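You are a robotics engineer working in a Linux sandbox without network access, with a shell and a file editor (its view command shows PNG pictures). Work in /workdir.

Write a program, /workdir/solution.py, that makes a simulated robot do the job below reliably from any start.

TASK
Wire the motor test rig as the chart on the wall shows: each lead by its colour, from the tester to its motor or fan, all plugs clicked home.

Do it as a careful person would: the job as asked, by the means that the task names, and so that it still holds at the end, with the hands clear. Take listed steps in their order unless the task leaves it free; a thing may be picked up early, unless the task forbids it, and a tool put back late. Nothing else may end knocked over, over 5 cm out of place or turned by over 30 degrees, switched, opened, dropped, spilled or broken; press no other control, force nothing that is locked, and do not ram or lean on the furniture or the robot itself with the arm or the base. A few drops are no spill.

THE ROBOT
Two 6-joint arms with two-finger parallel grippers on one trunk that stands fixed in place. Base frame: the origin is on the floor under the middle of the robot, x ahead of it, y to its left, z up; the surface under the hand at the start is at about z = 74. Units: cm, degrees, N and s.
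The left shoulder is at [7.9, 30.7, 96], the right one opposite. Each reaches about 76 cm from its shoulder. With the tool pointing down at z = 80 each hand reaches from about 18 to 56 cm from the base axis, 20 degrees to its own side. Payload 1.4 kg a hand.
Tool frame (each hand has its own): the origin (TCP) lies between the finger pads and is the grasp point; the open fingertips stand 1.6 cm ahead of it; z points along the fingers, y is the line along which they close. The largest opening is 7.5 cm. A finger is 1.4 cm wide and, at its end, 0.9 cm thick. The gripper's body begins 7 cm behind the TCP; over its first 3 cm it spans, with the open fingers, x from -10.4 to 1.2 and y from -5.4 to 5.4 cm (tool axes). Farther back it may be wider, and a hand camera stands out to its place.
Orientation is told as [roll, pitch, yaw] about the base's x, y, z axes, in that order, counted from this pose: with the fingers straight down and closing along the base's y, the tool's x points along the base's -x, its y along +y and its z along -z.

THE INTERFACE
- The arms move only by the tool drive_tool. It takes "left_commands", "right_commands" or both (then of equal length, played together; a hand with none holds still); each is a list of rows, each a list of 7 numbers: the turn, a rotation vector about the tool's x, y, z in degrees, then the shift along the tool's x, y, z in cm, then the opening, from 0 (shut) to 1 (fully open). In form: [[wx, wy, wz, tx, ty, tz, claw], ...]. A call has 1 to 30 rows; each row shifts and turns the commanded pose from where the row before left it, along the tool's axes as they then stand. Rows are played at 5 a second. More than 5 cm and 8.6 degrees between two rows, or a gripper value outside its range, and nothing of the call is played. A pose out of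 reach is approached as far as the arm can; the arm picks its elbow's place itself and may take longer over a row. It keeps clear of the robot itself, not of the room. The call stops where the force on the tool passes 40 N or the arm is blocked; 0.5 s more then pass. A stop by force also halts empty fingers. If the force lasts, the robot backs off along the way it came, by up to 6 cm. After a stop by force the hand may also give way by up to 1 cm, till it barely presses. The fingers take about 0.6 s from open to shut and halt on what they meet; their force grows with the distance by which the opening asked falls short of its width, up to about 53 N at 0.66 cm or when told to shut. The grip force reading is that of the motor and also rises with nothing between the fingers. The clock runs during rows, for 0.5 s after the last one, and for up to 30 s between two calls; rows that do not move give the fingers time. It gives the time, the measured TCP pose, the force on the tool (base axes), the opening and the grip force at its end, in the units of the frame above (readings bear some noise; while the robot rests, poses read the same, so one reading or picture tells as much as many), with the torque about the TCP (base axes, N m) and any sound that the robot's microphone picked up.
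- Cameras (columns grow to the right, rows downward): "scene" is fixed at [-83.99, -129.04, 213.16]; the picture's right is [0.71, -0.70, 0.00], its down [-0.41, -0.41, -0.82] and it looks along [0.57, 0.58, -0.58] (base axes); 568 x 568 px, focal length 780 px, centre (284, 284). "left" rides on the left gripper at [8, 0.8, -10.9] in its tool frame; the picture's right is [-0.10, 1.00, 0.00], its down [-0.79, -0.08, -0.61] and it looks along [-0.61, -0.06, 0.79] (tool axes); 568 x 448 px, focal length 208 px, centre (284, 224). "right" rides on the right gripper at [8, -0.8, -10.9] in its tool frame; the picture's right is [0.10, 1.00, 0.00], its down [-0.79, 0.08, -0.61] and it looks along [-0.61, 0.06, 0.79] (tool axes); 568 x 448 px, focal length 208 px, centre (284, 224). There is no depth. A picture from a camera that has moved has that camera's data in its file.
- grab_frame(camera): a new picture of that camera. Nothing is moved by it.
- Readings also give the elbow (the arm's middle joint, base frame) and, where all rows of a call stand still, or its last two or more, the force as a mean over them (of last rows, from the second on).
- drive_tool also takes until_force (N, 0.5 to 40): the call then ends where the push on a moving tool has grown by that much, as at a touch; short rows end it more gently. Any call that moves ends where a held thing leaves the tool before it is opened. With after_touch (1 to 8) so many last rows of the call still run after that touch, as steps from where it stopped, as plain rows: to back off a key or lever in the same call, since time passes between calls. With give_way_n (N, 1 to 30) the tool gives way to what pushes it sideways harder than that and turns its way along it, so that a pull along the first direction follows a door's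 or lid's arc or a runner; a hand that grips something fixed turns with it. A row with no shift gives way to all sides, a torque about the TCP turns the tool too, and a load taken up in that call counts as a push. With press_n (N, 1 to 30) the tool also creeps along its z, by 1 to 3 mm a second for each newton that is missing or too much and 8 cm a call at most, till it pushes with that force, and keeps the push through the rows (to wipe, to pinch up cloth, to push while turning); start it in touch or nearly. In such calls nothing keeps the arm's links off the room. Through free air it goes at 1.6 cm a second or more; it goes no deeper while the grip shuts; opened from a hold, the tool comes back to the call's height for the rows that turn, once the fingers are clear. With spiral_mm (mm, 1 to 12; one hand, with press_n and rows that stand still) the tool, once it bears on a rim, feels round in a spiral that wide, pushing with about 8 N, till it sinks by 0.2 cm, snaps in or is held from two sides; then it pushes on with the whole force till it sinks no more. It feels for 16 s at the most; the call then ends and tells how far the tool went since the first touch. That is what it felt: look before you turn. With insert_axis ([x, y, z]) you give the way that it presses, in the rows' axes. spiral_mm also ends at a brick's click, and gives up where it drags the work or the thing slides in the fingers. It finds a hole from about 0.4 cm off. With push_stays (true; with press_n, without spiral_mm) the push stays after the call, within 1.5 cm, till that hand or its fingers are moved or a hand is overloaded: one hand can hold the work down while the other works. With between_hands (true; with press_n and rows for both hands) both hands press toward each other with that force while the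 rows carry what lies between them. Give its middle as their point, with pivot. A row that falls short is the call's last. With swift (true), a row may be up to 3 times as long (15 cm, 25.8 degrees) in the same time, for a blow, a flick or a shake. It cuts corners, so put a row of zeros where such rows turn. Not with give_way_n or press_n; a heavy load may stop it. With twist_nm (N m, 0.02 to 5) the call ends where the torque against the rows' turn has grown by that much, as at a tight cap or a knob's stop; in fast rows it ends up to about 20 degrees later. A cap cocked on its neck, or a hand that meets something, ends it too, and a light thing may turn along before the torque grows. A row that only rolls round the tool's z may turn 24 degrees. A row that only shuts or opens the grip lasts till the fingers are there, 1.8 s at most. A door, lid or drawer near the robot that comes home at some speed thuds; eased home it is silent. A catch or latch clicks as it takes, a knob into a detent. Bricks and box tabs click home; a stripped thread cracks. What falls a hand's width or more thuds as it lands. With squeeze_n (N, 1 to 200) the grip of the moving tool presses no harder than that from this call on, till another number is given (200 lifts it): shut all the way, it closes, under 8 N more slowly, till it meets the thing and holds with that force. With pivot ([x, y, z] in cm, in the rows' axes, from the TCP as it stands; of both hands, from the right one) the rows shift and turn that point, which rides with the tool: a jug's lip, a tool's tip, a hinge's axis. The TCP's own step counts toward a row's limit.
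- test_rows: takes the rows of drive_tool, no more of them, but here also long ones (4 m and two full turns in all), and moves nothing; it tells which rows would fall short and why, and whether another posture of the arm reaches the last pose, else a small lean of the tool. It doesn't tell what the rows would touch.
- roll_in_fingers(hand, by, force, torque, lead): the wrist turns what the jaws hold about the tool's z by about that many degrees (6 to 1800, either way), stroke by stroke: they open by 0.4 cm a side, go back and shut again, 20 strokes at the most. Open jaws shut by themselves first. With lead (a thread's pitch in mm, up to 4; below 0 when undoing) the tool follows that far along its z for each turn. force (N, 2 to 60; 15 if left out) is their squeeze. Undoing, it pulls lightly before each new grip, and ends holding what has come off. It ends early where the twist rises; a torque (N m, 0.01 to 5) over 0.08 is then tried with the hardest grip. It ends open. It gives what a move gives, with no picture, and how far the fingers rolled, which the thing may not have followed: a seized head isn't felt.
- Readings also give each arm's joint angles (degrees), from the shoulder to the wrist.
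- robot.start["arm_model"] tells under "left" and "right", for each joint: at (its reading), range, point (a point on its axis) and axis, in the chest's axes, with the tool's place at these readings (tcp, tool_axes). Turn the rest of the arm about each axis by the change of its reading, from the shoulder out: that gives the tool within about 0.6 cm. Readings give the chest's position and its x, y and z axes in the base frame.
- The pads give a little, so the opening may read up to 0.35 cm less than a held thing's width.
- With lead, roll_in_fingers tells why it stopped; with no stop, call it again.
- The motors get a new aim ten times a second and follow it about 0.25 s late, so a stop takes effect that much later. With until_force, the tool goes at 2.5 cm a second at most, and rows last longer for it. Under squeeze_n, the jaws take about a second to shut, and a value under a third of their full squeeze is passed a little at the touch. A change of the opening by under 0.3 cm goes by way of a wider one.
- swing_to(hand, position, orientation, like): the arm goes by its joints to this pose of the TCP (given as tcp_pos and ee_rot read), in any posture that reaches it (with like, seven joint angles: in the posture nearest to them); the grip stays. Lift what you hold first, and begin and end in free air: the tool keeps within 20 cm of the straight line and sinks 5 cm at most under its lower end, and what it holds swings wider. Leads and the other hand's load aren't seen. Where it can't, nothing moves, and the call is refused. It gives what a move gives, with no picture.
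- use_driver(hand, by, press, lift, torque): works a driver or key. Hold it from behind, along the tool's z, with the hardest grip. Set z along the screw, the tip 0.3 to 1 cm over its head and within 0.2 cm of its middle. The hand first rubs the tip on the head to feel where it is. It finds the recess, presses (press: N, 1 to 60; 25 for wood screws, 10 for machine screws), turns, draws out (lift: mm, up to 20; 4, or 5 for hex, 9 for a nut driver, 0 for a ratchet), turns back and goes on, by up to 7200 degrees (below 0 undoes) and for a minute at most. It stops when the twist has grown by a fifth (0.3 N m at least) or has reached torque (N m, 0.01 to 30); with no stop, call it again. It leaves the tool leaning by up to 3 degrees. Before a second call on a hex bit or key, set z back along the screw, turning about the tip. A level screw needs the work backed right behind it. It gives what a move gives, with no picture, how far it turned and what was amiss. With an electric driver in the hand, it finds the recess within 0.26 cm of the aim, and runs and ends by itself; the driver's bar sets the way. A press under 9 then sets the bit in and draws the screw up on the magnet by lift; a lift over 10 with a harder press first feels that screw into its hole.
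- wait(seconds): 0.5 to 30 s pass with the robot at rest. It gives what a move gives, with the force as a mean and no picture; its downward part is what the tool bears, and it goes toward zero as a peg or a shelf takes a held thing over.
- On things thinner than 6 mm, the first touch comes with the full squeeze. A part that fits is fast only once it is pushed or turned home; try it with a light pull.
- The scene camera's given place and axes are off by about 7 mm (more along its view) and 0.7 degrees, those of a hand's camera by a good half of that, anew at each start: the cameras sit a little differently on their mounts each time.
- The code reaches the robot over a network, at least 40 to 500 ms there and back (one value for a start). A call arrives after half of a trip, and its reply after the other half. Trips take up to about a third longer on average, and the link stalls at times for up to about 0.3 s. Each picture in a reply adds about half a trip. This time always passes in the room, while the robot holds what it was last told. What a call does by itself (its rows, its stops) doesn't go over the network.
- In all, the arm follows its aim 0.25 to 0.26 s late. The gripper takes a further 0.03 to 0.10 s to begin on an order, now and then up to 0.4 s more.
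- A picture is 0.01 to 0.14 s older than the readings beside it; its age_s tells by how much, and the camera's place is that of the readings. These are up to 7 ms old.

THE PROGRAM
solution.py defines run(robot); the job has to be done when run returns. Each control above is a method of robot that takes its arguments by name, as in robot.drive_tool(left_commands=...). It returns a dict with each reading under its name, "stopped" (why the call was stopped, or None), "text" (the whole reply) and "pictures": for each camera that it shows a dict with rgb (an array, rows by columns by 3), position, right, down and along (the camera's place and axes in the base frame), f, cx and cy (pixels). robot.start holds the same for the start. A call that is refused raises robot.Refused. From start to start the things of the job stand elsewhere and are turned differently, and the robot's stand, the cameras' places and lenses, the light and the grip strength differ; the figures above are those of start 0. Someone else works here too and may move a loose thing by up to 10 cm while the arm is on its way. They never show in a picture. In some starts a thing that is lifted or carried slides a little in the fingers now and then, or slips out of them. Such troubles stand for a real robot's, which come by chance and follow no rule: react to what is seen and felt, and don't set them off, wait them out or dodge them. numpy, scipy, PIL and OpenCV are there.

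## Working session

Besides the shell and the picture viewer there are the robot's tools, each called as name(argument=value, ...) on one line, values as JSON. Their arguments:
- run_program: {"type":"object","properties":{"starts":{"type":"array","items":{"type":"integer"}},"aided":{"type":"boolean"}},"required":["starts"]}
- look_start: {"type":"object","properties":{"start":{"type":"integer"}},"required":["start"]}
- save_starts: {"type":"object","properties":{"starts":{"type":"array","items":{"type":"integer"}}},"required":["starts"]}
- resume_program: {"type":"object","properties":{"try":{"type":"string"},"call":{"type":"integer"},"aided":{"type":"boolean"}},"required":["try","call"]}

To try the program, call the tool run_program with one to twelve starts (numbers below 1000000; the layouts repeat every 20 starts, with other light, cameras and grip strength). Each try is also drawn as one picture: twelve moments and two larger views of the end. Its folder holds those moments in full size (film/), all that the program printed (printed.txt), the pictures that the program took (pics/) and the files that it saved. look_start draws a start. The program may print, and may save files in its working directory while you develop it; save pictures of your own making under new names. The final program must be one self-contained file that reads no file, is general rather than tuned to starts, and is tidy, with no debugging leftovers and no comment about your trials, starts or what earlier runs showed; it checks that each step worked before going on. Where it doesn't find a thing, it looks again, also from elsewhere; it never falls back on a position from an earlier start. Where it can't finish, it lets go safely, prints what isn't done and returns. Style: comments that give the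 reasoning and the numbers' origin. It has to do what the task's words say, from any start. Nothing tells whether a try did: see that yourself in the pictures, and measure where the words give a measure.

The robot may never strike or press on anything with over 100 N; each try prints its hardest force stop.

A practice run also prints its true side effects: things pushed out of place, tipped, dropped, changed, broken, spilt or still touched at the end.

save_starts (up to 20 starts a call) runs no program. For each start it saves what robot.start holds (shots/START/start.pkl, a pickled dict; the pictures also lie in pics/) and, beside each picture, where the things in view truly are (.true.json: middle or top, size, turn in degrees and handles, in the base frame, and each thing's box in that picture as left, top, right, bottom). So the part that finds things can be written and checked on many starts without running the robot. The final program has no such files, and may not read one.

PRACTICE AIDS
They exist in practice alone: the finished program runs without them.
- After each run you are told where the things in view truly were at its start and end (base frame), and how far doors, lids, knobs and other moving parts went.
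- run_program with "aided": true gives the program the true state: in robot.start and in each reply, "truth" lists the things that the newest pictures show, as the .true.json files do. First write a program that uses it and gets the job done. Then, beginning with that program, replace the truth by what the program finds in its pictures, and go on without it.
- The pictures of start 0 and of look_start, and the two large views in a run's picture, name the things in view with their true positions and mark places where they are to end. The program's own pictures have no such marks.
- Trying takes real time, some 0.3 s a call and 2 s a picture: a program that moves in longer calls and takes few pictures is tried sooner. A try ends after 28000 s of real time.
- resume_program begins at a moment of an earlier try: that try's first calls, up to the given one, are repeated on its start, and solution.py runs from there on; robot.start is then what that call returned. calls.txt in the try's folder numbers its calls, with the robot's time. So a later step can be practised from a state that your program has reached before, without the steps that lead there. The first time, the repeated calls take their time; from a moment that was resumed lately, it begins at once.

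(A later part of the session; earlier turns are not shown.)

```bash
cd /workdir && sed -n 295,500p src/a_vision.py
```

```text
    a, b, c = slope[i, k], slope[i, k + 1], slope[i, k + 2]
    offset = np.clip(across[k] + 0.25 * (a - c) / np.minimum(a - 2 * b + c, -1e-6), -reach, reach)
    clear = b / (b + 8) * (score.max(1) > 0) * view.inside(ends.mean(1))  # 8: a few times the grain
    return ends.mean(1) + normal * offset[:, None], normal, clear


def split(a, b, count):
    """An edge in `count` pieces, without its ends, where other edges blur in."""
    t = np.linspace(0.08, 0.92, count + 1)[:, None]
    points = np.asarray(a) * (1 - t) + np.asarray(b) * t
    return np.stack([points[:-1], points[1:]], 1)


# --------------------------------------------------------------------------
# Where the camera is: on the hand (by the fingers), to the rig (by the labels)
# --------------------------------------------------------------------------


def find_mount(view, mirror):
    """The camera's true pose in the tool frame from the open fingers' outline, or None.
    Here view.cam is the given pose in the tool frame."""
    given = view.cam
    lines = [np.array(line) * [1, mirror, 1] for line in FINGER_OUTLINE]
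    pieces = np.vstack([split(a, b, max(2, int(np.linalg.norm(view.pixels(a) - view.pixels(b)) / 7)))
                        for line in lines for a, b in zip(line, line[1:])])
    middles = pieces.mean(1)
    along = np.diff(view.pixels(pieces), axis=1)[:, 0]
    normal = along[:, ::-1] * [1, -1] / np.linalg.norm(along, axis=1, keepdims=True)
    smooth = cv2.GaussianBlur(view.even.mean(2), (0, 0), 1.2)
    slopes = np.dstack([cv2.Sobel(smooth, -1, 1, 0), cv2.Sobel(smooth, -1, 0, 1)]) / 8
    # The mount is off by some 4 mm: try shifts up to three times that.
    shifts = np.array(list(itertools.product(np.arange(-1.2, 1.21, 0.08), repeat=3)))
    found = view.sample(slopes, view.pixels(middles - shifts[:, None]), cv2.INTER_LINEAR)
    best = shifts[np.minimum(abs((found * normal).sum(2)), 6).mean(1).argmax()]
    x = np.r_[best @ given[:3, :3], 0, 0, 0]
    for reach in (3, 2, 1.5):
        uv, normal, clear = find_edges(view, view.pixels(pieces, given @ from_step(x)), reach)
        x, _, trust = robust_fit(lambda s: ((view.pixels(middles, given @ from_step(s)) - uv) * normal).sum(1),
                                 x, np.diag([0.35] * 3 + [0.3] * 3) ** 2, clear / 0.5 ** 2, 0.8)
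    return given @ from_step(x) if (clear * trust).mean() > 0.35 else None


PRINT_PITCH = 0.06  # cm per pixel of the drawn labels, about what the camera resolves close up


def rectangle(width, height):
    return np.array([(-1, -1), (1, -1), (1, 1), (-1, 1)]) * (width / 2, height / 2)


def outlines(socket, part):
    """What is printed at a socket, about the middle of that part: its "label", its "mouth"
    (a light frame on the dark tester, a dark slot on the light plates) or "both"."""
    if part == "mouth":
        return [rectangle(1.23, 0.72)] + ([rectangle(1.35, 0.84)] if socket[0] == "tester" else [])
    if part == "label":
        strokes = [np.array(stroke, float) for stroke in GLYPHS[socket[1]]]
        middle = (np.vstack(strokes).min(0) + np.vstack(strokes).max(0)) / 2
        return [(stroke - middle) / 100 * SOCKETS[socket][1] for stroke in strokes]
    return ([o + (0, LABEL_Z - PART_Z["both"]) for o in outlines(socket, "label")]
            + [o - (0, PART_Z["both"]) for o in outlines(socket, "mouth")])


PART_Z = {"mouth": 0.0, "label": LABEL_Z, "both": 1.3}


@lru_cache(maxsize=None)
def drawing(socket, part, blur):
    shapes = outlines(socket, part)
    half = np.abs(np.vstack(shapes)).max(0) + 0.33
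    if part == "both":
        half[0] = max(half[0], 1.6)
    w, h = (2 * np.round(half / PRINT_PITCH / 2).astype(int) * 2 + 1).tolist()
    fine = np.zeros((6 * h, 6 * w), np.uint8)
    cv2.fillPoly(fine, [np.round((s * (1, -1) / PRINT_PITCH * 6 + (3 * w - 0.5, 3 * h - 0.5)) * 16).astype(np.int32)
                        for s in shapes], 255, shift=4)
    ink = cv2.resize(fine.astype(np.float32) / 255, (w, h), interpolation=cv2.INTER_AREA)
    return cv2.GaussianBlur(ink, (0, 0), blur / PRINT_PITCH) * (1 if socket[0] == "tester" else -1)


def print_at(view, socket, part, softness):
    """A part's middle, the size of a pixel there and its drawing, blurred to match."""
    middle = np.array([0, SOCKETS[socket][0], PART_Z[part]])
    if view.depth(middle) < 4 or not view.inside(view.pixels(middle)):
        return None
    size = view.front_pixel_size(middle)
    return middle, size, drawing(socket, part, round(float(np.clip(softness * size, 0.03, 0.3)), 2))


def rough_marks(view, reach):
    """Each label's best match within `reach` cm of where it is expected, as
    (pixel, true place, weight), without those that disagree with most others."""
    found = []
    for socket in SOCKETS:
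        seen = print_at(view, socket, "both", 0.9)
        if seen is None:
            continue
        middle, _, model = seen
        model, pitch = model[::2, ::2], 2 * PRINT_PITCH
        n = int(reach / pitch)
        patch, _ = view.front_patch(middle, np.add(model.shape, 2 * n), pitch)
        _, match, _, (j, i) = cv2.minMaxLoc(cv2.matchTemplate(patch, model, cv2.TM_CCOEFF_NORMED))
        if match > 0.6:
            found.append((middle, np.array([0, n - j, n - i]) * pitch))
    # A wrong camera pose shifts the labels by an amount that changes evenly along the rig.
    agreed = []
    for (m0, d0), (m1, d1) in itertools.combinations(found, 2):
        slope = (d1 - d0) / (m1[1] - m0[1])
        fits = [(m, d) for m, d in found if np.linalg.norm(d0 + slope * (m[1] - m0[1]) - d) < 0.4 + 0.15 * reach]
        if np.linalg.norm(slope) < 0.1 + 0.03 * reach and len(fits) > len(agreed):
            agreed = fits
    return [(view.pixels(m + d), m, np.eye(2) / 0.15) for m, d in agreed]


def exact_marks(view, filled):
    """The same to a fraction of a pixel, for each label and empty socket: the patch is
    explained by the drawing, its slopes (the shift), its blur and an uneven light."""
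    marks = []
    for socket, part in itertools.product(SOCKETS, ("label", "mouth")):
        seen = None if part == "mouth" and socket in filled else print_at(view, socket, part, 0.65)
        if seen is None:
            continue
        middle, size, model = seen
        patch, ok = view.front_patch(middle, model.shape, PRINT_PITCH)
        if ok.mean() < 0.3 or model[ok].std() < 0.5 * model.std():
            continue
        down, right = np.gradient(model, PRINT_PITCH)
        rows, columns = np.indices(model.shape) * PRINT_PITCH
        A = np.stack([model, right, down, cv2.Laplacian(model, -1), 1 + 0 * model, rows, columns], -1)[ok]
        w = np.ones(len(A))
        for _ in range(3):
            normal = A.T @ (A * w[:, None]) + 1e-6 * np.eye(7)
            x = np.linalg.solve(normal, A.T @ (patch[ok] * w))
            rest = patch[ok] - A @ x
            w = 1 / (1 + (rest / (3.7 * np.median(abs(rest)) + 0.03 * abs(x[0]) + 1e-3)) ** 2)
        if x[0] <= 0 or (A[:, :3] @ x[:3]).std() < 1.3 * rest.std():
            continue  # covered by a cable, or drowned in a reflection
        # Some six camera pixels share their noise; a twelfth of a pixel remains at best.
        spread = (np.linalg.inv(normal)[1:3, 1:3] * 6 * (rest.std() / x[0] * size / PRINT_PITCH) ** 2
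                  + np.eye(2) * (size / 12) ** 2)
        marks.append((view.pixels(middle + [0, *x[1:3] / x[0]]), middle,
                      np.linalg.cholesky(np.linalg.inv(spread)).T))
    return marks


def locate(view, spread, reach, filled=(), start=(0,) * 6):
    """Corrects view.cam by the rig's labels. `spread` is the covariance of its error.
    Gives the correction, its covariance and the number of marks that agree, or None."""
    expected, x = view.cam, np.array(start, float)
    stages = [lambda r=r: rough_marks(view, r) for r in ([reach, 1.0] if reach > 1 else [reach])]
    for stage in stages + [lambda: exact_marks(view, filled)] * 3:
        view.cam = expected @ from_step(x)
        marks = stage()
        if len(marks) < 2:
            continue
        uv, places, weights = map(np.array, zip(*marks))

        def misses(step):
            off = view.on_plane(uv, 0, 0.0, expected @ from_step(step)) - places
            return np.einsum("nij,nj->ni", weights, off[:, 1:]).ravel()

        x, left, trust = robust_fit(misses, x, spread, np.ones(2 * len(marks)), 2.5, group=2)
    agreeing = int((trust > 0.4).sum()) if len(marks) >= 2 else 0
    view.located = agreeing >= 3 and agreeing >= 0.6 * len(marks)
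    view.cam = expected @ from_step(x) if view.located else expected
    return (x, left, agreeing) if view.located else None


# --------------------------------------------------------------------------
# Plugs
# --------------------------------------------------------------------------


def plug_edges(view, T):
    """The pieces of a plug's edges that show from this camera, in the plug's frame."""
    eye, seen = apply(inv(T), view.eye), []
    for part in PLUG_PARTS:
        facing = part.faces[:, :3] @ eye + part.faces[:, 3] > 0
        pieces = [np.zeros((0, 2, 3))]
        for a, b, i, j in part.edges:
            if facing[i] != facing[j] or (facing[i] and part.creased):
                length = np.linalg.norm(np.diff(view.pixels(apply(T, part.corners[[a, b]])), axis=0))
                # A crease shows at the middle of the rounding, inside the sharp corner.
                inward = 0.025 * (part.faces[i, :3] + part.faces[j, :3]) * (facing[i] == facing[j])
                if length > 1.5:
                    pieces.append(split(*(part.corners[[a, b]] - inward), int(np.clip(round(length / 4), 1, 12))))
        pieces = np.vstack(pieces)
        for other in PLUG_PARTS + (CABLE_START,):
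            if other is not part:
                pieces = pieces[~(other.hides(pieces[:, 0], eye) | other.hides(pieces[:, 1], eye))]
        seen.append(pieces)
    return np.vstack(seen)


def fit_plug(view, T, spread, start=(0,) * 6):
    """Moves a plug's pose till its edges lie on the picture's. `spread` tells how far it
    may go (cm and degrees, own axes). Gives the pose and the share of edges that fit."""
    x = np.array(start, float)
    for reach in (2.5, 2, 1.5):
        now = T @ from_step(x)
        pieces = plug_edges(view, now)
        if len(pieces) < 6:
            return T, 0.0
        uv, normal, clear = find_edges(view, view.pixels(apply(now, pieces)), reach)
        middles = pieces.mean(1)
        x, _, trust = robust_fit(lambda s: ((view.pixels(apply(T @ from_step(s), middles)) - uv) * normal).sum(1),
                                 x, np.diag(np.square(spread)), clear / 0.4 ** 2, 0.35 * reach)
```

```bash
cd /workdir && sed -n 1,400p src/c_job.py
```

```text
# --------------------------------------------------------------------------
# How the hand holds a plug
# --------------------------------------------------------------------------

# The corners (tool x, z) with which a finger touches things: its straight back edge, its tip,
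# then the steps of its sloping edge. The first step stands 3.3 cm out.
FINGER_CORNERS = np.array([(0.55, 0, -3.0), (0.45, 0, 1.68), (-0.8, 0, 1.55), (-3.3, 0, 0.55), (-5.2, 0, -1.6),
                           (-7.1, 0, -3.7)])
FINGER_EDGE = np.vstack([np.linspace(a, b, 15) for a, b in zip(FINGER_CORNERS, FINGER_CORNERS[1:4])])
# So a plug only gets home if it is held at its rear by fingers that lean toward the socket.
# At 50 degrees that step is 2.55 cm ahead of the TCP and stays 0.35 cm behind the body's
# front; a few degrees more would bring the camera down onto the leads on the mat.
PLUGGING_LEAN, PLUGGING_BACK = 50.0, 1.8
LOW, HIGH = 0.2, 0.5   # fingertips over the mat: on a clear mat, and clearing a cable
READY = 2.7            # opening round a plug; it fits between the tester's plugs, 3.7 cm apart
HOVER = 6.0            # over the grasp: the fingertips clear plugs that are in their sockets


def hold(lean, back, gap):
    """The tool's pose in the frame of a lying plug: leaning toward its nose, the TCP `back`
    behind its middle and the fingers' lowest point `gap` over its underside."""
    T = pose((-back, 0, 0), pitch=-lean) @ DOWN
    return shifted(T, (0, 0, gap - BODY[2] / 2 - apply(T, FINGER_CORNERS)[:, 2].min()))


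def hand_points():
    """Points on the outside of the ready hand, with its camera, in the tool frame."""
    fingers = [corner + (0, y, 0) for corner in FINGER_CORNERS for y in np.linspace(-1, 1, 3) * (2.5 - corner[2] / 4)]
    palm = itertools.product(np.linspace(-10.4, 1.2, 4), np.linspace(-5.4, 5.4, 4), (-7, -10))
    camera = itertools.product((6.8, 9.2), (-2, 2), (-9.7, -12.1))
    return np.array([*fingers, *palm, *camera])


HAND_POINTS = hand_points()


def meets_rig(tool, filled):
    """Whether the hand would touch the rig (its board reaches from y = -32.5 to 27, the
    motors' pulleys to z = 6.5, the fan to 8.8) or a plug in its socket; with 4 mm to spare."""
    x, y, z = apply(tool, HAND_POINTS).T
    top = np.where(abs(y - SOCKETS["load", "FAN"][0]) < 3.5, 8.8, np.where(x > 1, 6.5, RIG_TOP))
    hit = (x > -0.4) & (y > -33) & (y < 27.5) & (z < top + 0.4)
    for socket in filled:
        hit |= (x > -BODY[0] - BOOT - 0.4) & (abs(y - SOCKETS[socket][0]) < 1.2) & (z < 1)
    return hit.any()


def grid(T, xs, ys, zs):
    return apply(T, np.stack(np.meshgrid(*(np.arange(low, high + 0.01, 0.2) for low, high in (xs, ys, zs))),
                             -1).reshape(-1, 3))


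def at_socket(socket, gap, height=0.0):
    """A plug's pose with its tip `gap` before a socket."""
    return pose((-TIP - gap, SOCKETS[socket][0], height))


class Grasp(namedtuple("Grasp", "arm plug lean back turn")):
    """A way to take a lying plug; with `turn` = 180 the hand faces its tail."""

    @classmethod
    def for_plugging(cls, arm, plug):
        return cls(arm, plug, PLUGGING_LEAN, PLUGGING_BACK, 0)

    @classmethod
    def from_above(cls, arm, plug, lean, turn=0, ahead=0.0):
        pad = apply(hold(lean, 0, 0), (-0.15, 0, 1.15))[0]  # the middle of the part that grips
        return cls(arm, plug, lean, pad - ahead, turn)

    def tool(self, T, gap=HIGH):
        """For plugging, the hand follows a plug whose tail is propped up."""
        pitch = dip(T) if self.lean == PLUGGING_LEAN and dip(T) > CLEAR_DIP else 0
        return level(T) @ pose(pitch=pitch, yaw=self.turn) @ hold(self.lean, self.back, gap)

    def footprint(self, height, ys=(-2.2, -1.8, -1.4, -1.1, 1.1, 1.4, 1.8, 2.2)):
        """Where the fingers come within `height` of the mat as they go down and close."""
        points = apply(self.tool(self.plug.T, LOW), np.vstack([FINGER_EDGE + (0, y, 0) for y in ys]))
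        return points[points[:, 2] < points[:, 2].min() - LOW + height]

    def cable_beside(self, bench):
        return bench.taken(self.footprint(CABLE + 0.3)) > 0.03

    def hindrance(self, bench, raised):
        """A cost for what lies in the fingers' way: little for a cable on the mat, which they can
        clear; much for a plug, and for a cable that they would trap and carry off. The leads
        of the `raised` colours hang from sockets."""
        others = [colour for colour in COLOURS if colour != self.plug.colour]
        T, low = level(self.plug.T), self.footprint(BODY[2] + 0.1)
        beside = [apply(inv(plug.T), low) for plug in bench.plugs if plug is not self.plug]
        return (0.3 * self.cable_beside(bench)
                + 6 * any(((abs(p[:, 0] - 0.1) < 1.8) & (abs(p[:, 1]) < 0.85)).any() for p in beside)
                + 4 * ramp(bench.taken(grid(T, (-0.8, 0.8), (-0.4, 0.4), (0, 0)), others), 0.05, 0.2)
                + 3 * ramp(bench.hanging(grid(T, (-1.5, 2.0), (-1.8, 1.8), (0.7, 2.7)), set(raised) & set(others)),
                           0.01, 0.06))


# --------------------------------------------------------------------------
# The order of work
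# --------------------------------------------------------------------------

LENGTH = 38  # of a lead; left to itself it lies in a U with both plugs side by side
SPAN = 32    # with its plugs farther apart than this it is taut
SLACK = 25   # up to here the springy cable doesn't drag the one plug after the other
APART = 7    # between the plugs of a lead that is laid aside: room for a finger, and for scatter
ACROSS = 15  # so far beyond the robot's middle each arm can take a plug
MAT_Y = (-41, 37)

# A lead as the plan sees it: the y range of its loose plugs and of its sockets, whether one end
# is in already, whether it has to be laid better first, how often it was laid anew, and a cost
# for starting with it now.
Lead = namedtuple("Lead", "lying lane begun awkward laid delay")


def gap_between(a, b):
    return max(a[0] - b[1], b[0] - a[1])


def passes(start, end, y):
    return (y - start) * (y - end) < 0


def covered(lying, lane):
    """How surely (0 to 1) the loop of a lead plugged in at `lane` lies on or by these plugs."""
    return min(max((4 - gap_between(lying, lane)) / 2.5, 0), 1)


def outline(plugs):
    """The area that a loose lead's U takes up behind its plugs; its bend is often out of sight."""
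    along = sum(plug.T[:2, 0] for plug in plugs)
    along = along / (np.linalg.norm(along) + 1e-9)
    return cv2.convexHull(np.float32([plug.place[:2] - back * along + aside * along[::-1] * (1, -1)
                                      for plug in plugs for back in (0, LENGTH / 2) for aside in (-0.3, 0.3)]))


def first_move(leads, done, caught, under, middle):
    """(colour, None) to plug a lead in, or (colour, y) to lay it aside there.

    A plugged lead lies over whatever is loose in front of its sockets, and such a plug can
    hardly be got out without pulling on it. So this searches for the cheapest way in which each
    lead finds its lane clear; taking a plug once more counts about 1. `done`: the lanes of
    finished leads. (a, b) is in `caught` if a, drawn along the mat, may take b with it, and in
    `under` if a lies beneath b. `middle`: the y before the robot's middle."""
    lanes, room = [lead.lane for lead in leads.values()] + done, 5 + APART / 2
    edges = sorted({round(y) for lane in lanes for y in (lane[1] + room, lane[0] - room)})
    slots = [*edges, edges[-1] + APART - 1, edges[-1] + APART + 4]
    tick = itertools.count()
    queue, settled = [(0, 0, {colour: lead.lying for colour, lead in leads.items()}, None)], set()
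    while True:
        cost, _, lying, first = heapq.heappop(queue)
        if not lying:
            return first
        if tuple(lying.items()) in settled:
            continue
        settled.add(tuple(lying.items()))
        untouched = {colour for colour in lying if lying[colour] is leads[colour].lying}
        looped = done + [lead.lane for colour, lead in leads.items() if colour not in lying]
        for colour, here in lying.items():
            lead, rest = leads[colour], {other: there for other, there in lying.items() if other != colour}
            pairs = {(colour, other) for other in untouched if colour in untouched}
            # The first plug goes to the nearer socket; the other shouldn't be dragged, least onto a loop.
            stretch, nearer = min((max(abs(y - here[0]), abs(y - here[1])) * (not lead.begun), y) for y in lead.lane)
            dragged = [nearer + SLACK * np.sign(here[0] - nearer)] * 2
            way = (min(here[0], lead.lane[0]), max(here[1], lead.lane[1]))
            moves = [(None, rest, 7 * sum(covered(there, lead.lane) for there in rest.values())
                      + 5 * bool(pairs & caught) + 2 * (lead.awkward and colour in untouched)
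                      + 0.15 * sum(gap_between(way, there) < 0 for there in rest.values())
                      + 0.3 * max(0, stretch - SLACK)
                      + 3 * (stretch > SLACK + 2) * max((covered(dragged, lane) for lane in looped), default=0)
                      + sum(min(ends) < middle - ACROSS and max(ends) > middle + ACROSS for ends in zip(here, lead.lane)))]
            for y in () if lead.begun else [*slots, round(sum(here) / 2)]:
                slot = (y - APART / 2, y + APART / 2)
                # High up an arm gets only half as far across.
                within_reach = (here[1] > middle - ACROSS and y > middle - ACROSS / 2
                                or here[0] < middle + ACROSS and y < middle + ACROSS / 2)
                if within_reach and all(gap_between(slot, there) > 3.5 for there in rest.values()):
                    moves.append((y, {**lying, colour: slot},
                                  1.5 + lead.laid + abs(y - sum(here) / 2) / 100 + 1.2 * bool(pairs & under)
                                  + 0.15 * max(0, MAT_Y[0] - slot[0], slot[1] - MAT_Y[1])
                                  + 3 * max((covered(slot, lane) for lane in looped), default=0)))
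            for y, after, extra in moves:
                heapq.heappush(queue, (cost + extra + (0 if first else lead.delay), next(tick), after,
                                       first or (colour, y)))


# --------------------------------------------------------------------------
# The job
# --------------------------------------------------------------------------

# Poses in the base frame for the left arm; the right arm's are their mirror images.
PARKED = (27, 46, 100, 0)  # x, y, z and lean
FIRST_LOOKS = ((34, 2, 95, 35), (33, 10, 95, 35), (34, -5, 95, 35), (33, 18, 95, 35))
LOOKOUTS = ((32, 16, 91, 5), (35, 1, 90, 10), (32, 31, 91, 0), (40, 22, 90, 0), (40, 6, 90, 0), (28, 12, 94, -12),
            (28, 28, 94, -12))
ROBOT_FRONT = 17.5  # below z = 88 the robot's own frame reaches to a centimetre short of this
# How a plug's tip is offered to a socket, try after try: so far aside, sliding down between these
# heights. The mouth leads it in from 2 mm off, and on the flat face it slides down by itself.
OFFERS = ((0, 0.25, 0.1), (0, 0.6, -0.45), (0.25, 0.45, -0.3), (-0.25, 0.45, -0.3))
HANG = MAT_Z + LENGTH + 5  # held this high, a lead hangs clear of the others
LANDS_X = -6.5             # where its lower plug is set down: near the rig, with room to swing
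PATIENCE = 14       # setbacks after which a lead is given up


class Job:
    def __init__(self, robot):
        self.estimate = Estimate()
        self.arms = [Arm(robot, side, self.estimate) for side in ("left", "right")]
        self.active = None
        self.chart = {}                                  # channel: colour
        self.filled = set()                              # sockets with their plug clicked home
        self.loose = {colour: [] for colour in COLOURS}  # plugs as last seen
        self.bench = None
        self.held = None                                 # (colour, pose in the tool frame)
        self.setbacks = Counter()
        self.tipped = Counter()                          # tries to tip a plug off its side
        self.failed = []                                 # grasps that didn't work
        self.laid = []                                   # leads laid anew, each over those before

    def sockets(self, colour):
        return [socket for socket in SOCKETS if self.chart[socket[1]] == colour]

    def open_sockets(self, colour):
        return [socket for socket in self.sockets(colour) if socket not in self.filled]

    def other_end(self, plug):
        """Where the other end of this plug's lead is; the plug's own place if that isn't known."""
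        ends = ([at_socket(socket, 0)[:3, 3] for socket in self.sockets(plug.colour) if socket in self.filled]
                + [other.place for other in self.loose[plug.colour] if other is not plug])
        return (ends or [plug.place])[0]

    # ---- moving about and looking

    def rise(self, arm):
        """Straight up, till the hand is over the rig and the leads."""
        if arm.tool[2, 3] < RIG_TOP:
            arm.go(shifted(arm.tool, (-0.5, 0, RIG_TOP + 2 - arm.tool[2, 3])))

    def use(self, arm):
        """Makes this the working arm; the other waits at its side."""
        if arm is self.active:
            return
        other = self.arms[1 - arm.index]
        self.rise(other)
        other.station(PARKED)
        self.active = arm
        for place in ((32, 14, 96, 10), (30, 28, 92, 0), (34, 4, 90, 0)):
            if not arm.calibrated:
                arm.claw = 1.0
                arm.station(place)
                arm.calibrate()

    def begin(self):
        """Finds the rig and reads the chart."""
        guesses = [(dx, 0, 0, yaw) for yaw in (0, -8, 8) for dx in (0, -4, 4)]
        found = False
        for arm, place in itertools.product(self.arms[::-1], FIRST_LOOKS):
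            self.use(arm)
            arm.station(place)
            view = arm.look(starts=guesses[:1] if found else guesses)
            found |= view.located
            self.chart = (read_chart(view) if view.located else None) or {}
            if self.chart:
                return
        raise Setback("the chart couldn't be read" if found else "the rig wasn't found")

    def survey(self, colours, most):
        """Looks from up to `most` places, till all loose plugs of these leads are seen from near."""
        expected = {colour: [plug.place for plug in self.loose[colour]] for colour in colours}
        lookouts, views = list(itertools.product(self.arms, LOOKOUTS)), []
        self.loose.update({colour: [] for colour in colours})

        def wanted(colour):
            good = [plug for plug in self.loose[colour]
                    if plug.score > 0.2 and min(abs(view.eye[1] - plug.place[1]) for view in views) < 17]
            return len(good) < len(self.open_sockets(colour))

        def effort(lookout):
            arm, place = lookout
            y = apply(inv(self.estimate.rig), (place[0], place[1] * arm.outward, 0))[1]
            off = [abs(y - last[1]) for colour in filter(wanted, colours)
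                   for last in [plug.place for plug in self.loose[colour]] or expected[colour]]
            again = sum(max(0, 14 - abs(view.eye[1] - y)) for view in views)
            return 2.5 * LOOKOUTS.index(place) + np.mean(off or [0]) + again + 6 * (arm is not self.active)

        while len(views) < most and any(map(wanted, colours)):
            arm, place = min(lookouts, key=effort)
            lookouts.remove((arm, place))
            self.use(arm)
            self.rise(arm)
            arm.claw = 1.0
            arm.station(place)
            views.append(arm.look(self.filled))
            for colour in filter(wanted, colours):
                plugs = [plug for plug in self.loose[colour] + self.find(views[-1], colour) if plug.score > 0.1]
                self.loose[colour] = distinct(plugs, 2.5)[:len(self.open_sockets(colour))]
        self.bench = Bench(views, sum(self.loose.values(), []), self.bench)

    def find(self, view, colour, near=None):
        """The loose plugs of a lead in a view; one that is in its socket isn't taken for them."""
        seated = [at_socket(socket, -NOSE[0]) for socket in self.filled]
        return [plug for plug in find_plugs(view, colour, len(self.open_sockets(colour)), near)
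                if not any(PLUG_ROOM.hides(apply(inv(T), [plug.place]), apply(inv(T), view.eye))[0] for T in seated)]

    # ---- choosing

    def blocked(self, tool):
        """Whether the hand would touch the rig or the robot's own frame."""
        x, _, z = apply(self.estimate.rig @ tool, HAND_POINTS).T
        return meets_rig(tool, self.filled) or ((x < ROBOT_FRONT) & (z < 88)).any()

    def pluggable(self, plug):
        return (abs(plug.T[2, 1]) < 0.4 and -10 < dip(plug.T) < 28 and abs(heading(plug.T)) < 110
                and not self.blocked(Grasp.for_plugging(None, plug).tool(plug.T)))

    @property
    def middle(self):
        """The y at which the robot's middle meets the row of loose plugs."""
        return apply(inv(self.estimate.rig), (self.estimate.x[0] - 8, 0, 0))[1]

    def plan(self):
        """The next lead and where it is to go, or None if there is nothing left to try."""
        leads, done, outlines = {}, [], {}
        for colour in COLOURS:
            plugs, lane = self.loose[colour], sorted(SOCKETS[socket][0] for socket in self.sockets(colour))
            if not self.open_sockets(colour) or self.setbacks[colour] >= PATIENCE:
                done.append(lane)
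                continue
            ys = [plug.place[1] for plug in plugs] or [T[1, 3] for T in self.bench.cable(colour)] or lane
            begun = len(self.open_sockets(colour)) == 1
            leads[colour] = Lead((min(ys), max(ys)), lane, begun,
                                 sum(map(self.pluggable, plugs)) < len(self.open_sockets(colour)),
                                 self.laid.count(colour), 0.6 * max(0, self.setbacks[colour] - 2) + 4 * (not begun))
            if plugs and not begun:
                outlines[colour] = outline(plugs)
        # Leads that cross from the outset may be woven; one that was laid anew lies on top.
        layer = Counter({colour: k + 1 for k, colour in enumerate(self.laid)})
        caught = {(a, b) for a, b in itertools.permutations(outlines, 2)
                  if layer[a] <= layer[b] and cv2.intersectConvexConvex(outlines[a], outlines[b])[0] > 1}
        stacked = self.bench.stacked()
        under = {(a, b) for a, b in caught if layer[a] < layer[b] or (b, a) in stacked}
        return first_move(leads, done, caught, under, self.middle)

    def grasp_cost(self, grasp):
        tool = grasp.tool(grasp.plug.T)
        if self.blocked(tool):
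            return np.inf
        tried = sum(1.2 + 1.2 * (abs(old.lean - grasp.lean) < 5)
                    for old in self.failed if np.linalg.norm(old.tool(old.plug.T)[:3, 3] - tool[:3, 3]) < 2)
        return (grasp.arm.strain(tool, shifted(tool, (0, 0, HOVER))) + tried + 0.2 * (grasp.arm is not self.active)
                + grasp.hindrance(self.bench, {self.chart[socket[1]] for socket in self.filled}))

    def ways_to_plug(self, colour):
        """(cost, grasp, action, goal) for each plug that one arm could take straight to a socket."""
        plugs, sockets = self.loose[colour], self.open_sockets(colour)
        for arm, plug, socket in itertools.product(self.arms, filter(self.pluggable, plugs), sockets):
            grasp, goal = Grasp.for_plugging(arm, plug), at_socket(socket, -NOSE[0] - 1)
            cost = self.grasp_cost(grasp) + arm.strain(grasp.tool(goal))
            if len(plugs) == 2:
                # The other plug lies still unless it is dragged or this one passes over it, which
                # twists the lead. The loop lies flat if the left plug goes to the left socket.
                y, partner = plug.place[1], self.other_end(plug)
                its_goal = sum(SOCKETS[other][0] for other in sockets) - goal[1, 3]
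                cost += (0.1 * max(0, np.linalg.norm(partner - goal[:3, 3]) - SLACK)
                         + 1.5 * passes(y, goal[1, 3], partner[1])
                         + 0.4 * ((partner[1] - y) * (its_goal - goal[1, 3]) < 0)
                         + 0.6 * (min(partner[1], its_goal) < self.middle - ACROSS
                                  and max(partner[1], its_goal) > self.middle + ACROSS))
            yield cost, grasp, self.plug_in, socket

    def ways_to_hoist(self, colour, aim):
        """The same for lifting a whole lead by one plug and laying it down round y = `aim`."""
        for arm, plug, lean in itertools.product(self.arms, self.loose[colour], (40, 20, 0, -18)):
            grasp = Grasp.from_above(arm, plug, lean)
            cost = self.grasp_cost(grasp)
            if cost < np.inf and self.hoisting(grasp, aim, inv(hold(lean, grasp.back, HIGH))):
                # The plug in the hand is laid more exactly, so it should be the one toward the lanes.
                yield (cost + (40 - lean) / 100 + 0.8 * plug.on_side + abs(heading(plug.T)) / 300
                       + 0.3 * (self.curl(plug) * aim < 0), grasp, self.hoist, aim)

    def curl(self, plug):
        """1 if the lead's U lies to this plug's left, -1 if to its right."""
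        rest = ([other.place for other in self.loose[plug.colour] if other is not plug]
                or [T[:3, 3] for T in self.bench.cable(plug.colour)] or [plug.place])
        return 1 if apply(inv(level(plug.T)), np.mean(rest, 0))[1] > 0 else -1

    def hoisting(self, grasp, aim, held):
        """The held plug's way for a hoist, or None: up over the lead, so that it is drawn out of
        any other like a thread; across; then down and away from the side that it curls to, so that
        the hanging plug is set on its nose and topples with its tail toward the robot."""
        arm, plug, side = grasp.arm, grasp.plug, self.curl(grasp.plug)
        x = max(plug.place[0] - 6, ROBOT_FRONT + 8 - self.estimate.x[0])
        y = plug.place[1] + 3 * side
        y = arm.outward * max(arm.outward * y, arm.outward * self.middle - ACROSS / 2)
        lands = aim + side * APART / 2
        way = [arm.aloft(held, place) for place in ((x, y, HANG - 14), (x, y, HANG), (-13, lands, HANG),
                                                    (LANDS_X, lands, HANG), (LANDS_X - 9, lands - 10 * side, HANG - 15))]
        return None if any(T is None for T in way) else way

    def ways_to_shift(self, plug):
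```

```bash
cd /workdir && sed -n 400,740p src/c_job.py; cat src/dev.py
```

```text
    def ways_to_shift(self, plug):
        """The same for laying one plug where it can be taken better, a little nearer its socket."""
        y, partner = plug.place[1], self.other_end(plug)[1]
        lane = [SOCKETS[socket][0] for socket in self.open_sockets(plug.colour)]
        aim = y + np.clip(min(lane, key=lambda end: abs(end - y)) - y, -8, 8)
        if len(lane) == 2 and passes(y, aim + 5 * np.sign(aim - y), partner):
            aim = y
        for arm, turn, lean, ahead in itertools.product(self.arms, (0, 180), (40, 20, 0, -18), (0, 0.6, -0.6)):
            grasp = Grasp.from_above(arm, plug, lean, turn, ahead)
            cost = self.grasp_cost(grasp)
            if cost < np.inf:
                there = grasp._replace(turn=0).tool(pose((-10, aim, LYING_Z)))
                yield (2.5 + cost + min(arm.strain(there), 2.5) + 0.3 * abs(ahead) + abs(lean - 25) / 100 + turn / 180
                       + abs(wrap(heading(plug.T) + turn)) / 300 - 0.4 * (not self.pluggable(plug)),
                       grasp, self.shift, aim)

    def ways_to_tug(self, colour, plugs):
        """The same for drawing a plug out by its cable, best from 6 cm behind it."""
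        others = [other for other in COLOURS if other != colour]
        anchors = [at_socket(socket, 0)[:3, 3] for socket in self.filled]
        for T in self.bench.cable(colour):
            place = T[:3, 3]
            # Within 7 cm of a socket a cable is in the air.
            if any(np.linalg.norm(place - anchor) < 7 for anchor in anchors):
                continue
            plug = min(plugs, key=lambda plug: np.linalg.norm(plug.place - place), default=None)
            away = T[:3, 0] * np.sign(T[:3, 0] @ (place - plug.place) if plug else -14 - place[0])
            cost = 5.5 + (abs(np.linalg.norm(plug.place - place) - 6) / 5 if plug else 1)
            cost += 15 * self.bench.taken(grid(T, (-1, 2), (-1.6, 1.6), (0, 0)), others)
            for arm, lean in itertools.product(self.arms, (30, 10, -10)):
                grasp = Grasp.from_above(arm, Plug(colour, shifted(T, (0, 0, LYING_Z - place[2])), 0), lean)
                pull = next((pull * away for pull in (7, 5, 3)
                             if not self.blocked(shifted(grasp.tool(grasp.plug.T), pull * away))), None)
                if pull is not None:
                    yield cost + self.grasp_cost(grasp) + (7 - np.linalg.norm(pull)) / 5, grasp, self.tug, pull

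    def landing(self, arm, aim, anchor):
        """Poses for the held plug over a clear spot near y = `aim`, the best first: facing the
        rig, where it can be taken for plugging."""
        colour, held = self.held
        here = arm.tool @ held
        others = [other for other in COLOURS if other != colour]
        plugs = [plug.place for plugs in self.loose.values() for plug in plugs]
        spots = []
        for x, y in itertools.product(np.arange(-4, -21, -1.6), np.arange(MAT_Y[0] - 2, MAT_Y[1] + 7, 1.3)):
            room = grid(pose((x, y, LYING_Z)), (-3, 1.6), (-2.4, 2.4), (0, 0))
            cost = (abs(y - aim) / 4 + abs(x + 8) / 8 + 10 * self.bench.taken(room, others)
                    + 1.5 * (not self.bench.seen[self.bench.cells(room)].all())
                    + sum(4 * ramp(np.hypot((x - px) / 1.5, y - py), 4.5, 2.5) for px, py, _ in plugs)
                    + max(0, np.hypot(x - anchor[0], y - anchor[1]) - SPAN + 3) + 1.5 * passes(aim, y, anchor[1])
                    + sum(x > -11 and abs(y - SOCKETS[socket][0]) < 4 for socket in self.filled))
            spots += [(cost + abs(yaw) / 60, pose((x, y, LYING_Z), yaw=yaw))
                      for yaw in (0, 30, -30, 60, -60, 100, -100, 140, -140) if cost < 12]
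        spots = sorted(spots, key=lambda spot: spot[0])[:400]
        spots.sort(key=lambda spot: spot[0] + 2 * (not self.pluggable(Plug(colour, spot[1], 0))))
        # A plug on its side tips over beyond 37 degrees. It is tried to both sides in turn, as the
        # cable's twist may work against one; it fits its socket either way up.
        on_side = Plug(colour, here, 0).on_side
        self.tipped[colour] += on_side
        roll = 60 * (-1) ** self.tipped[colour] * on_side
        for _, T in spots:
            T = T @ pose(roll=roll) @ inv(level(here)) @ here
            tool = T @ inv(held)
            lowest = min(apply(tool, HAND_POINTS)[:, 2].min(), apply(T, PLUG_CORNERS)[:, 2].min())
            if not self.blocked(tool) and arm.strain(tool) < 1:
                yield shifted(T, (0, 0, MAT_Z + 0.25 - lowest))

    # ---- handling

    def pick(self, grasp):
        """Takes the plug, steering by the hand's camera, and lifts it clear."""
        arm, plug = grasp.arm, grasp.plug
        gap = HIGH if grasp.cable_beside(self.bench) or grasp.lean != PLUGGING_LEAN else LOW
        arm.claw = (READY + 0.6) / OPENING
        above = shifted(grasp.tool(plug.T), (0, 0, HOVER + 2))
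        self.failed.append(grasp)
        if not arm.go(shifted(above, (0, 0, 1)), above):
            raise Setback("the hand didn't get over the plug")
        view = arm.look(self.filled)
        there = self.find(view, plug.colour, plug.place)
        seen = min(there, key=lambda other: np.linalg.norm(other.place - plug.place), default=None)
        guesses = [other for other in [seen, plug] if other and abs(wrap(heading(other.T) - heading(plug.T))) < 25]
        seen = max(filter(None, (follow_plug(view, guess, [0.4, 0.4, 0.4, 6, 6, 6]) for guess in guesses)),
                   key=score, default=None)
        if not seen or seen.score < 0.42 or (seen.on_side and grasp.lean == PLUGGING_LEAN):
            raise Setback("the plug isn't as it was")
        sightings = [(view.eye, seen.place)]
        seen = triangulate(seen, sightings)
        for height in (1.8, 0, 0, 0):
            arm.claw = READY / OPENING
            if not arm.nudge(shifted(grasp.tool(seen.T, gap), (0, 0, height))):
                raise Setback("the hand didn't get down to the plug")
            view = arm.look(self.filled)
            # Down at the mat, a cable may hide the plug from the camera; the last sight then holds.
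            again = follow_plug(view, seen, [0.3, 0.2, 0.2, 2, 1, 3])
            if again:
                sightings[2:] = [(view.eye, again.place)]
                seen = triangulate(again, sightings)
            off = (arm.tool - grasp.tool(seen.T, gap))[:3, 3] @ level(seen.T)[:3, :3]
            if not height and ((abs(off) < (0.17, 0.35, 0.17)).all() or arm.bearing > 10):
                break
        if off[2] > 0.4:
            raise Setback("the fingers rest on something")
        # The pads put the plug in their middle and square to them; it keeps its height and its dip,
        # which counts only beyond the few degrees that a picture can tell.
        held = inv(arm.tool) @ level(seen.T) @ pose(pitch=dip(seen.T) * (abs(dip(seen.T)) > CLEAR_DIP))
        held[1, 3] = 0
        square = inv(hold(grasp.lean, 0, 0)) @ pose(yaw=grasp.turn)
        held[:3, :3] = (square @ pose(pitch=dip(square.T @ held)) @ pose(roll=90 * seen.on_side))[:3, :3]
        arm.grip(0)
        # The pads give, so the opening reads 0.1 to 0.2 cm less than the body's width.
        if not -0.33 < arm.width - BODY[2 if seen.on_side else 1] < 0.05:
            raise Setback("the fingers didn't close on the plug alone")
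        self.held = plug.colour, held
        self.loose[plug.colour].remove(plug)
        self.carry(arm, [shifted(arm.tool @ held, (-0.5, 0, HOVER))])

    def carry(self, arm, way, step=2.5):
        """Moves the held plug through these poses."""
        width = arm.width
        through = arm.go(*(T @ inv(self.held[1]) for T in way), step=step)
        if arm.width < width - 0.3:
            self.held = None
            raise Setback("the plug slipped out")
        if not through:
            raise Setback("the hand was stopped on its way")

    def arc(self, arm, anchor, *ending):
        """A way for the held plug to the poses `ending`, or None. It goes in a high arc over the
        lead's other end, which keeps the cable in the air: else it would plough through the
        other leads. It stays in front of the rig, where a plug that slips out can be got back."""
        start, end = arm.tool @ self.held[1], shifted(ending[0], (0, 0, max(0, 2.5 - ending[0][2, 3])))
        turn, travel = to_step(inv(start) @ end)[3:], np.linalg.norm(end[:3, 3] - start[:3, 3])
        for radius in (SPAN - 5, SPAN - 14, 0):
            way = []
            for t in np.linspace(0, 1, 5):
                T = start @ from_step(np.r_[0, 0, 0, turn * t])
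                x, y, z = start[:3, 3] * (1 - t) + end[:3, 3] * t
                x = np.clip(x, -12, -8) if radius else x
                height = np.sqrt(max(0, radius ** 2 - (x - anchor[0]) ** 2 - (y - anchor[1]) ** 2))
                T[:3, 3] = x, y, max(z, anchor[2] + min(height, HOVER + travel))
                way.append(T)
            way += [shifted(end, (way[-1][0, 3] - end[0, 3], 0, 2)), end, *ending]
            if arm.can_go(*(T @ inv(self.held[1]) for T in way)):
                return way
        return None

    def lay_down(self, arm, aim, anchor):
        """Lays the held plug on the mat near y = `aim`. Tells whether there was a way."""
        colour = self.held[0]
        for T in itertools.islice(self.landing(arm, aim, anchor), 0, 40, 2):
            way = self.arc(arm, anchor, T)
            if way:
                self.carry(arm, way[:-1] + [shifted(T, (0, 0, 1.5))])
                arm.look(self.filled, self.held[1])
                arm.nudge(T @ inv(self.held[1]))
                self.loose[colour].append(Plug(colour, T, 0))
                self.release(arm)
                return True
        return False

    def release(self, arm):
        self.held = None
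        if arm.claw < READY / OPENING - 0.1:
            arm.grip(READY - 0.3)
        self.rise(arm)

    def let_go(self, arm):
        """Frees the hand after a setback: a plug is laid on a clear spot, or else set down here."""
        try:
            if self.held and self.lay_down(arm, arm.tool[1, 3], arm.tool[:3, 3]):
                return
        except Setback:
            pass
        if self.held:
            tool = shifted(arm.tool, (min(0, -7 - arm.tool[0, 3]), 0, 0))
            arm.go(tool, shifted(tool, (0, 0, MAT_Z + 1.2 - apply(tool, HAND_POINTS)[:, 2].min())), until_force=15)
        self.release(arm)

    def shift(self, grasp, aim):
        anchor = self.other_end(grasp.plug)
        self.pick(grasp)
        if not self.lay_down(grasp.arm, aim, anchor):
            raise Setback("there is no better place for the plug")

    def hoist(self, grasp, aim):
        arm, colour, side = grasp.arm, grasp.plug.colour, self.curl(grasp.plug)
        way = self.hoisting(grasp, aim, inv(hold(grasp.lean, grasp.back, HIGH)))
        self.pick(grasp)
        self.laid.append(colour)
        self.carry(arm, way[:3], step=2)
        self.carry(arm, way[3:4], step=1)
        arm.rest(3)  # for the swing to die down
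        self.carry(arm, way[4:], step=1)
        partner = Plug(colour, pose((LANDS_X, aim + side * APART / 2, LYING_Z)), 0)
        self.loose[colour] = [partner]
        if not self.lay_down(arm, aim - side * APART / 2, partner.place):
            raise Setback("there is no place for the plug")

    def tug(self, grasp, pull):
        """Pinches the cable on the mat and draws it along itself; its plug follows."""
        arm, (colour, T) = grasp.arm, (grasp.plug.colour, grasp.plug.T)
        self.failed.append(grasp)
        arm.claw = 2.2 / OPENING
        arm.go(shifted(grasp.tool(T), (0, 0, HOVER + 3)), shifted(grasp.tool(T), (0, 0, 3)))
        near = [shifted(other, (0, 0, T[2, 3] - other[2, 3]))
                for other in Bench([arm.look(self.filled)], self.bench.plugs).cable(colour)]
        closest = min(near, key=lambda other: np.linalg.norm((other - T)[:3, 3]), default=None)
        if closest is None or np.linalg.norm((closest - T)[:3, 3]) > 2:
            raise Setback("the cable isn't where it was")
        tool = grasp.tool(shifted(T, (0, 1, 0) * ((closest - T)[:3, 3] @ T[:3, :3]) @ T[:3, :3].T), 0)
        arm.nudge(shifted(tool, (0, 0, 1)))
        arm.nudge(shifted(tool, (0, 0, -0.25)))  # just onto the mat
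        arm.grip(0)
        if not 0.08 < arm.width < CABLE + 0.1:
            raise Setback("the fingers didn't close on the cable alone")
        arm.go(shifted(tool, (0, 0, 1)), shifted(tool, pull + (0, 0, 1)), step=1.5)
        self.release(arm)

    def check_hold(self, arm, taken):
        """Looks at the rig and at the plug in the hand, which may have slid since it was taken."""
        view = arm.look(self.filled, taken)
        tool = view.cam @ inv(arm.mount)
        fits = [(*fit_plug(view, tool @ taken, [0.06, 0.1, 0.2 + abs(z), 1, 0.5, 1], (0, 0, z, 0, 0, 0)), z)
                for z in (0, -0.3, -0.6, 0.3)]
        T, _, _ = max(fits, key=lambda fit: fit[1] - 0.15 * abs(fit[2]))
        self.held = self.held[0], inv(tool) @ T

    def plug_in(self, grasp, socket):
        arm, anchor = grasp.arm, self.other_end(grasp.plug)
        self.pick(grasp)
        taken = self.held[1]
        # The plug comes down close to the rig, where no neighbour's cable can cross before it.
        way = self.arc(arm, anchor, at_socket(socket, 2.2, 2.0))
        if not way:
            raise Setback("the arm can't get to the socket")
        self.carry(arm, way)
        for aside, top, bottom in OFFERS:
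            def tool(gap, height):
                return shifted(at_socket(socket, gap, height), (0, aside, 0)) @ inv(self.held[1])

            for gap in (1.2, 0.7, 0.4):
                self.check_hold(arm, taken)
                arm.nudge(tool(gap, top))
            if arm.press([tool(-0.5, top), tool(-0.6, bottom)], tool(-NOSE[0], 0), at_socket(socket, -TIP)[:3, 3]):
                self.filled.add(socket)
                return self.release(arm)
            self.carry(arm, [at_socket(socket, 1.8, 0.3)], step=0.6)
        raise Setback("the plug didn't click home")

    def do_best(self, colour, *kinds):
        """Goes the cheapest way that the arm can. `kinds`: the ways of each kind, with what
        those of the next kind cost at least, which are only worked out if need be."""
        ways = []
        for kind, limit in kinds:
            ways = sorted(ways + list(kind), key=lambda way: way[0])
            for cost, grasp, action, goal in [way for way in ways if way[0] < limit][:30]:
                self.use(grasp.arm)
                # Tried 6 mm nearer to the robot, as the closer look may move the goal.
                tool = shifted(grasp.tool(grasp.plug.T), (-0.6, 0, 0))
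                way = [shifted(tool, (0, 0, HOVER + 3)), tool, shifted(tool, (-0.5, 0, HOVER))]
                if action == self.plug_in:
                    way += [grasp.tool(at_socket(goal, 3.5, 2.5)), grasp.tool(at_socket(goal, -NOSE[0]))]
                if grasp.arm.can_go(*way):
                    action(grasp, goal)
                    if action != self.tug:
                        self.failed.pop()
                    self.setbacks[colour] += 0.4 * (action != self.plug_in)
                    return
            ways = [way for way in ways if way[0] >= limit]
        raise Setback("no plug is within reach" if self.loose[colour] else "no loose plug is to be seen")

    # ---- checking

    def popped(self):
        return any(arm.heard["pop"] for arm in self.arms)

    def inspect(self):
        """Looks at all plugged sockets from above and notes those whose plug is out."""
        for arm in self.arms:
            arm.heard["pop"] = 0
        for y in (17, 0, -20):
            sockets = [socket for socket in self.filled if abs(SOCKETS[socket][0] - y) < 8.5]
            if sockets:
                arm = self.arms[int(y < self.middle)]
                self.use(arm)
                arm.claw = 1.0
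                arm.go(pose((-3, y, 9), pitch=-20) @ DOWN)
                view = arm.look(self.filled)
                for socket in sockets:
                    if not self.seated(view, socket):
                        self.filled.remove(socket)

    def seated(self, view, socket):
        colour, home = self.chart[socket[1]], at_socket(socket, -NOSE[0])
        T, fit = max((fit_plug(view, home, [0.6, 0.1, 0.05, 1, 1, 2], (x, 0, 0, 0, 0, 0)) for x in (0, -0.5)),
                     key=lambda result: result[1])
        # A plug that only rests in the mouth stands out by the length of its nose.
        return colour_share(view, colour, T) > 0.3 and T[0, 3] - home[0, 3] > -0.7 * NOSE[0]

    def run(self):
        self.begin()
        while True:
            self.survey(COLOURS, 5)
            move = self.plan()
            if move is None:
                before = len(self.filled)
                self.inspect()
                if len(self.filled) == before:
                    return
                continue
            colour, slot = move
            try:
                if not self.loose[colour]:
                    self.survey([colour], 10)
                plugs = self.loose[colour]
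                self.do_best(colour, (self.ways_to_plug(colour) if slot is None else self.ways_to_hoist(colour, slot), 2.1),
                             ((way for plug in plugs for way in self.ways_to_shift(plug)), 5.5),
                             (self.ways_to_tug(colour, plugs), 20))
            except Setback as setback:
                print(f"{colour} lead: {setback}")
                self.setbacks[colour] += 1
                self.let_go(self.active)
            if self.popped():
                self.inspect()

    def finish(self):
        for arm in sorted(self.arms, key=lambda arm: arm is not self.active):
            self.let_go(arm)
            arm.station(PARKED)


def run(robot):
    job = Job(robot)
    try:
        job.run()
    except (Setback, robot.Refused) as reason:
        print(f"Stopped: {reason}")
    job.finish()
    left = [f"{end} {channel}" for end, channel in SOCKETS if (end, channel) not in job.filled]
    print("Not plugged in: " + ", ".join(left) if left else "All ten plugs are clicked home.")


# ---- development only ----
import pickle, time, traceback
np.set_printoptions(suppress=True, linewidth=200, precision=2, legacy='1.25')
LOG = []
class Spy:
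    def __init__(s, robot): s.r = robot; s.start = robot.start; s.Refused = robot.Refused; s.n = 0; s.truth = robot.start.get('truth'); s.t=0; s.said=set()
    def __getattr__(s, name):
        f = getattr(s.r, name)
        def call(**kw):
            s.n += 1
            r = f(**kw)
            if r.get('truth') and name == 'grab_frame': s.truth = r['truth']
            s.t = r.get('t', s.t)
            extra = [l for l in r['text'].split('\n') if not l.startswith(('left_', 'right_', 'chest', 't:', 'taken', 'left joints allow', 'right joints allow', 'every row', ' stops so', 'stops so', 'force stops')) and 'stops so far' not in l[:30] and l not in s.said]; s.said |= {l for l in extra if 'hardest' in l}
            if extra: print('   #%d' % s.n, 'TEST' * (name == 'test_rows'), ' | '.join(extra)[:110 if name == 'test_rows' else 330])
            LOG.append(dict(n=s.n, name=name, kw=kw, r={k: v for k, v in r.items() if k != 'pictures'}))
            return r
        return call
def show(T): return '%s %s' % (T[:3, 3].round(2), Rotation.from_matrix(T[:3, :3]).as_euler('xyz', degrees=True).round(1))
JOB = [None]
def tp(colour, near):
    job = JOB[0]; robot = job.arms[0].robot
    c = [(np.linalg.norm(apply(inv(job.estimate.rig), t['centre']) - near), t) for t in robot.truth or [] if t['name'] == colour + ' plug']
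    if not c: return ''
    t = min(c, key=lambda a: a[0])[1]
    return 'TRUE %s yaw %.0f tilt %s' % (t['centre'], t['yaw'] + 90 - job.estimate.x[3], t.get('tilt'))
def fmt(a):
    if isinstance(a, Grasp): return '<%s %s lean %s back %.1f turn %s>' % (a.arm.side, fmt(a.plug), a.lean, a.back, a.turn)
    if isinstance(a, Plug): return '%s %s s%.2f' % (a.colour, show(a.T), a.score)
    if isinstance(a, Arm): return a.side
    if isinstance(a, View): return ''
    if isinstance(a, np.ndarray) and a.shape == (4, 4): return show(a)
    if isinstance(a, list): return '[%d]' % len(a) if a and isinstance(a[0], View) else '[' + ', '.join(map(fmt, a)) + ']'
    return str(a)
def trace(cls, name, before=False, after=None):
    f = getattr(cls, name)
    def g(self, *a, **k):
        robot = JOB[0].arms[0].robot
        if before: print('#%d t%.0f %s' % (robot.n, robot.t, name), *map(fmt, a))
        r = f(self, *a, **k)
        if after: print('  #%d %s ->' % (robot.n, name), after(self, r, *a))
        return r
    setattr(cls, name, g)
_look = Arm.look
def look(self, *a, **k):
    before = self.tool
    v = _look(self, *a, **k)
    LOG[-1].update(side=self.side, cam=v.cam, tool=self.tool, mount=self.mount, width=self.width, x=self.estimate.x.copy(), located=v.located, filled=set(a[0]) if a else set(), held=a[1] if len(a) > 1 else None)
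    d = to_step(inv(before) @ self.tool); R = before[:3, :3]
    if not v.located or np.abs(d[:3]).max() > .35: print('   #%d look %s %s tool' % (self.robot.n, self.side[0], 'ok' if v.located else 'NOT LOCATED'), show(self.tool @ DOWN), 'corr', R @ d[:3], (R @ d[3:]).round(1))
    return v
Arm.look = look
_follow = follow_plug
def follow_plug(view, plug, spread):
    r = _follow(view, plug, spread); a = JOB[0].active
    LOG[-1].update(prior=plug.T, colour=plug.colour, found=r and r.T)
    print('   #%d follow' % a.robot.n, fmt(r), r and 'share %.2f rel %s' % (colour_share(view, r.colour, r.T), apply(inv(level(r.T)), a.tool[:3, 3])), tp(plug.colour, plug.place))
    return r
GR = hold(PLUGGING_LEAN, PLUGGING_BACK, LOW)
trace(Job, 'begin', after=lambda s, r: (s.chart, s.estimate.x[:4]))
def short(p): return '%s(%.0f,%.0f,%.0f%s s%.1f)' % (p.colour[0], *p.place[:2], heading(p.T), ' SIDE' * bool(p.on_side), p.score)
def surveyed(s, r, cs, most):
    b = s.bench; n = s.arms[0].robot.n
    if b.views:
        im = np.zeros(b.PLACES.shape[:2] + (3,), np.uint8); im[b.seen] = 50
        for c, col in zip(COLOURS, [(0, 0, 255), (0, 200, 0), (255, 60, 60), (0, 255, 255), (255, 255, 255)]):
            im[b.masks[c] > 0] = col
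            for p in s.loose[c]: cv2.polylines(im, [np.array(b.cells(apply(p.T, [(-1.1, -.8, 0), (1.1, -.8, 0), (1.9, 0, 0), (1.1, .8, 0), (-1.1, .8, 0)]))[::-1], np.int32).T.copy()], True, col, 2)
        cv2.imwrite('map_%03d.png' % n, im[::-1, ::-1])
    return '%d views ' % len(b.views) + ' '.join(short(p) for c in cs for p in s.loose[c])
trace(Job, 'survey', after=surveyed)
_first = first_move
def first_move(leads, done, caught, under, middle):
    t = time.process_time(); r = _first(leads, done, caught, under, middle)
    print('  #%d plan ->' % JOB[0].arms[0].robot.n, r, 'caught', ' '.join(a[0] + b[0] + '_' * ((a, b) in under) for a, b in sorted(caught)), 'awkward', ''.join(c[0] for c in leads if leads[c].awkward), '%.0fs' % (time.process_time() - t))
    return r
trace(Job, 'hoist', True); trace(Job, 'plug_in', True); trace(Job, 'shift', True); trace(Job, 'tug', True, lambda s, r, g, p: g.arm.width); trace(Job, 'inspect', True)
trace(Job, 'pick', after=lambda s, r, g: 'held %s width %s' % (show(hold(g.lean, g.back, LOW) @ s.held[1]), g.arm.width))
trace(Job, 'arc', after=lambda s, r, *a: r and 'top %.0f end %s' % (max(T[2, 3] for T in r), show(r[-1])))
trace(Job, 'check_hold', after=lambda s, r, a, h: 'held %s plug %s %s' % (show(GR @ s.held[1]), show(a.tool @ s.held[1]), tp(s.held[0], (a.tool @ s.held[1])[:3, 3])))
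trace(Arm, 'press', after=lambda a, r, *_: '%s tip %s' % (r, JOB[0].held and apply(a.tool @ JOB[0].held[1], (TIP, 0, 0))))
def seat_info(s, r, view, socket):
    colour, home = s.chart[socket[1]], at_socket(socket, -NOSE[0])
    return socket, r, view.located, [(round(T[0, 3] - home[0, 3], 2), round(f, 2), round(float(colour_share(view, colour, T)), 2)) for T, f in (fit_plug(view, home, [0.6, 0.1, 0.05, 1, 1, 2], (x, 0, 0, 0, 0, 0)) for x in (0, -0.5))]
trace(Job, 'seated', after=seat_info)
trace(Arm, 'calibrate', after=lambda s, r: (s.calibrated, to_step(inv(s.given_mount) @ s.mount)))
_init = Job.__init__
def init(self, robot): JOB[0] = self; _init(self, robot)
Job.__init__ = init
_run = run
def run(robot):
    t = time.time()
    try: _run(Spy(robot))
    finally:
        pickle.dump(LOG, open('log.pkl', 'wb')); print('rig', JOB[0].estimate.x[:4], 'real %.0f cpu %.0f' % (time.time() - t, time.process_time()))
```

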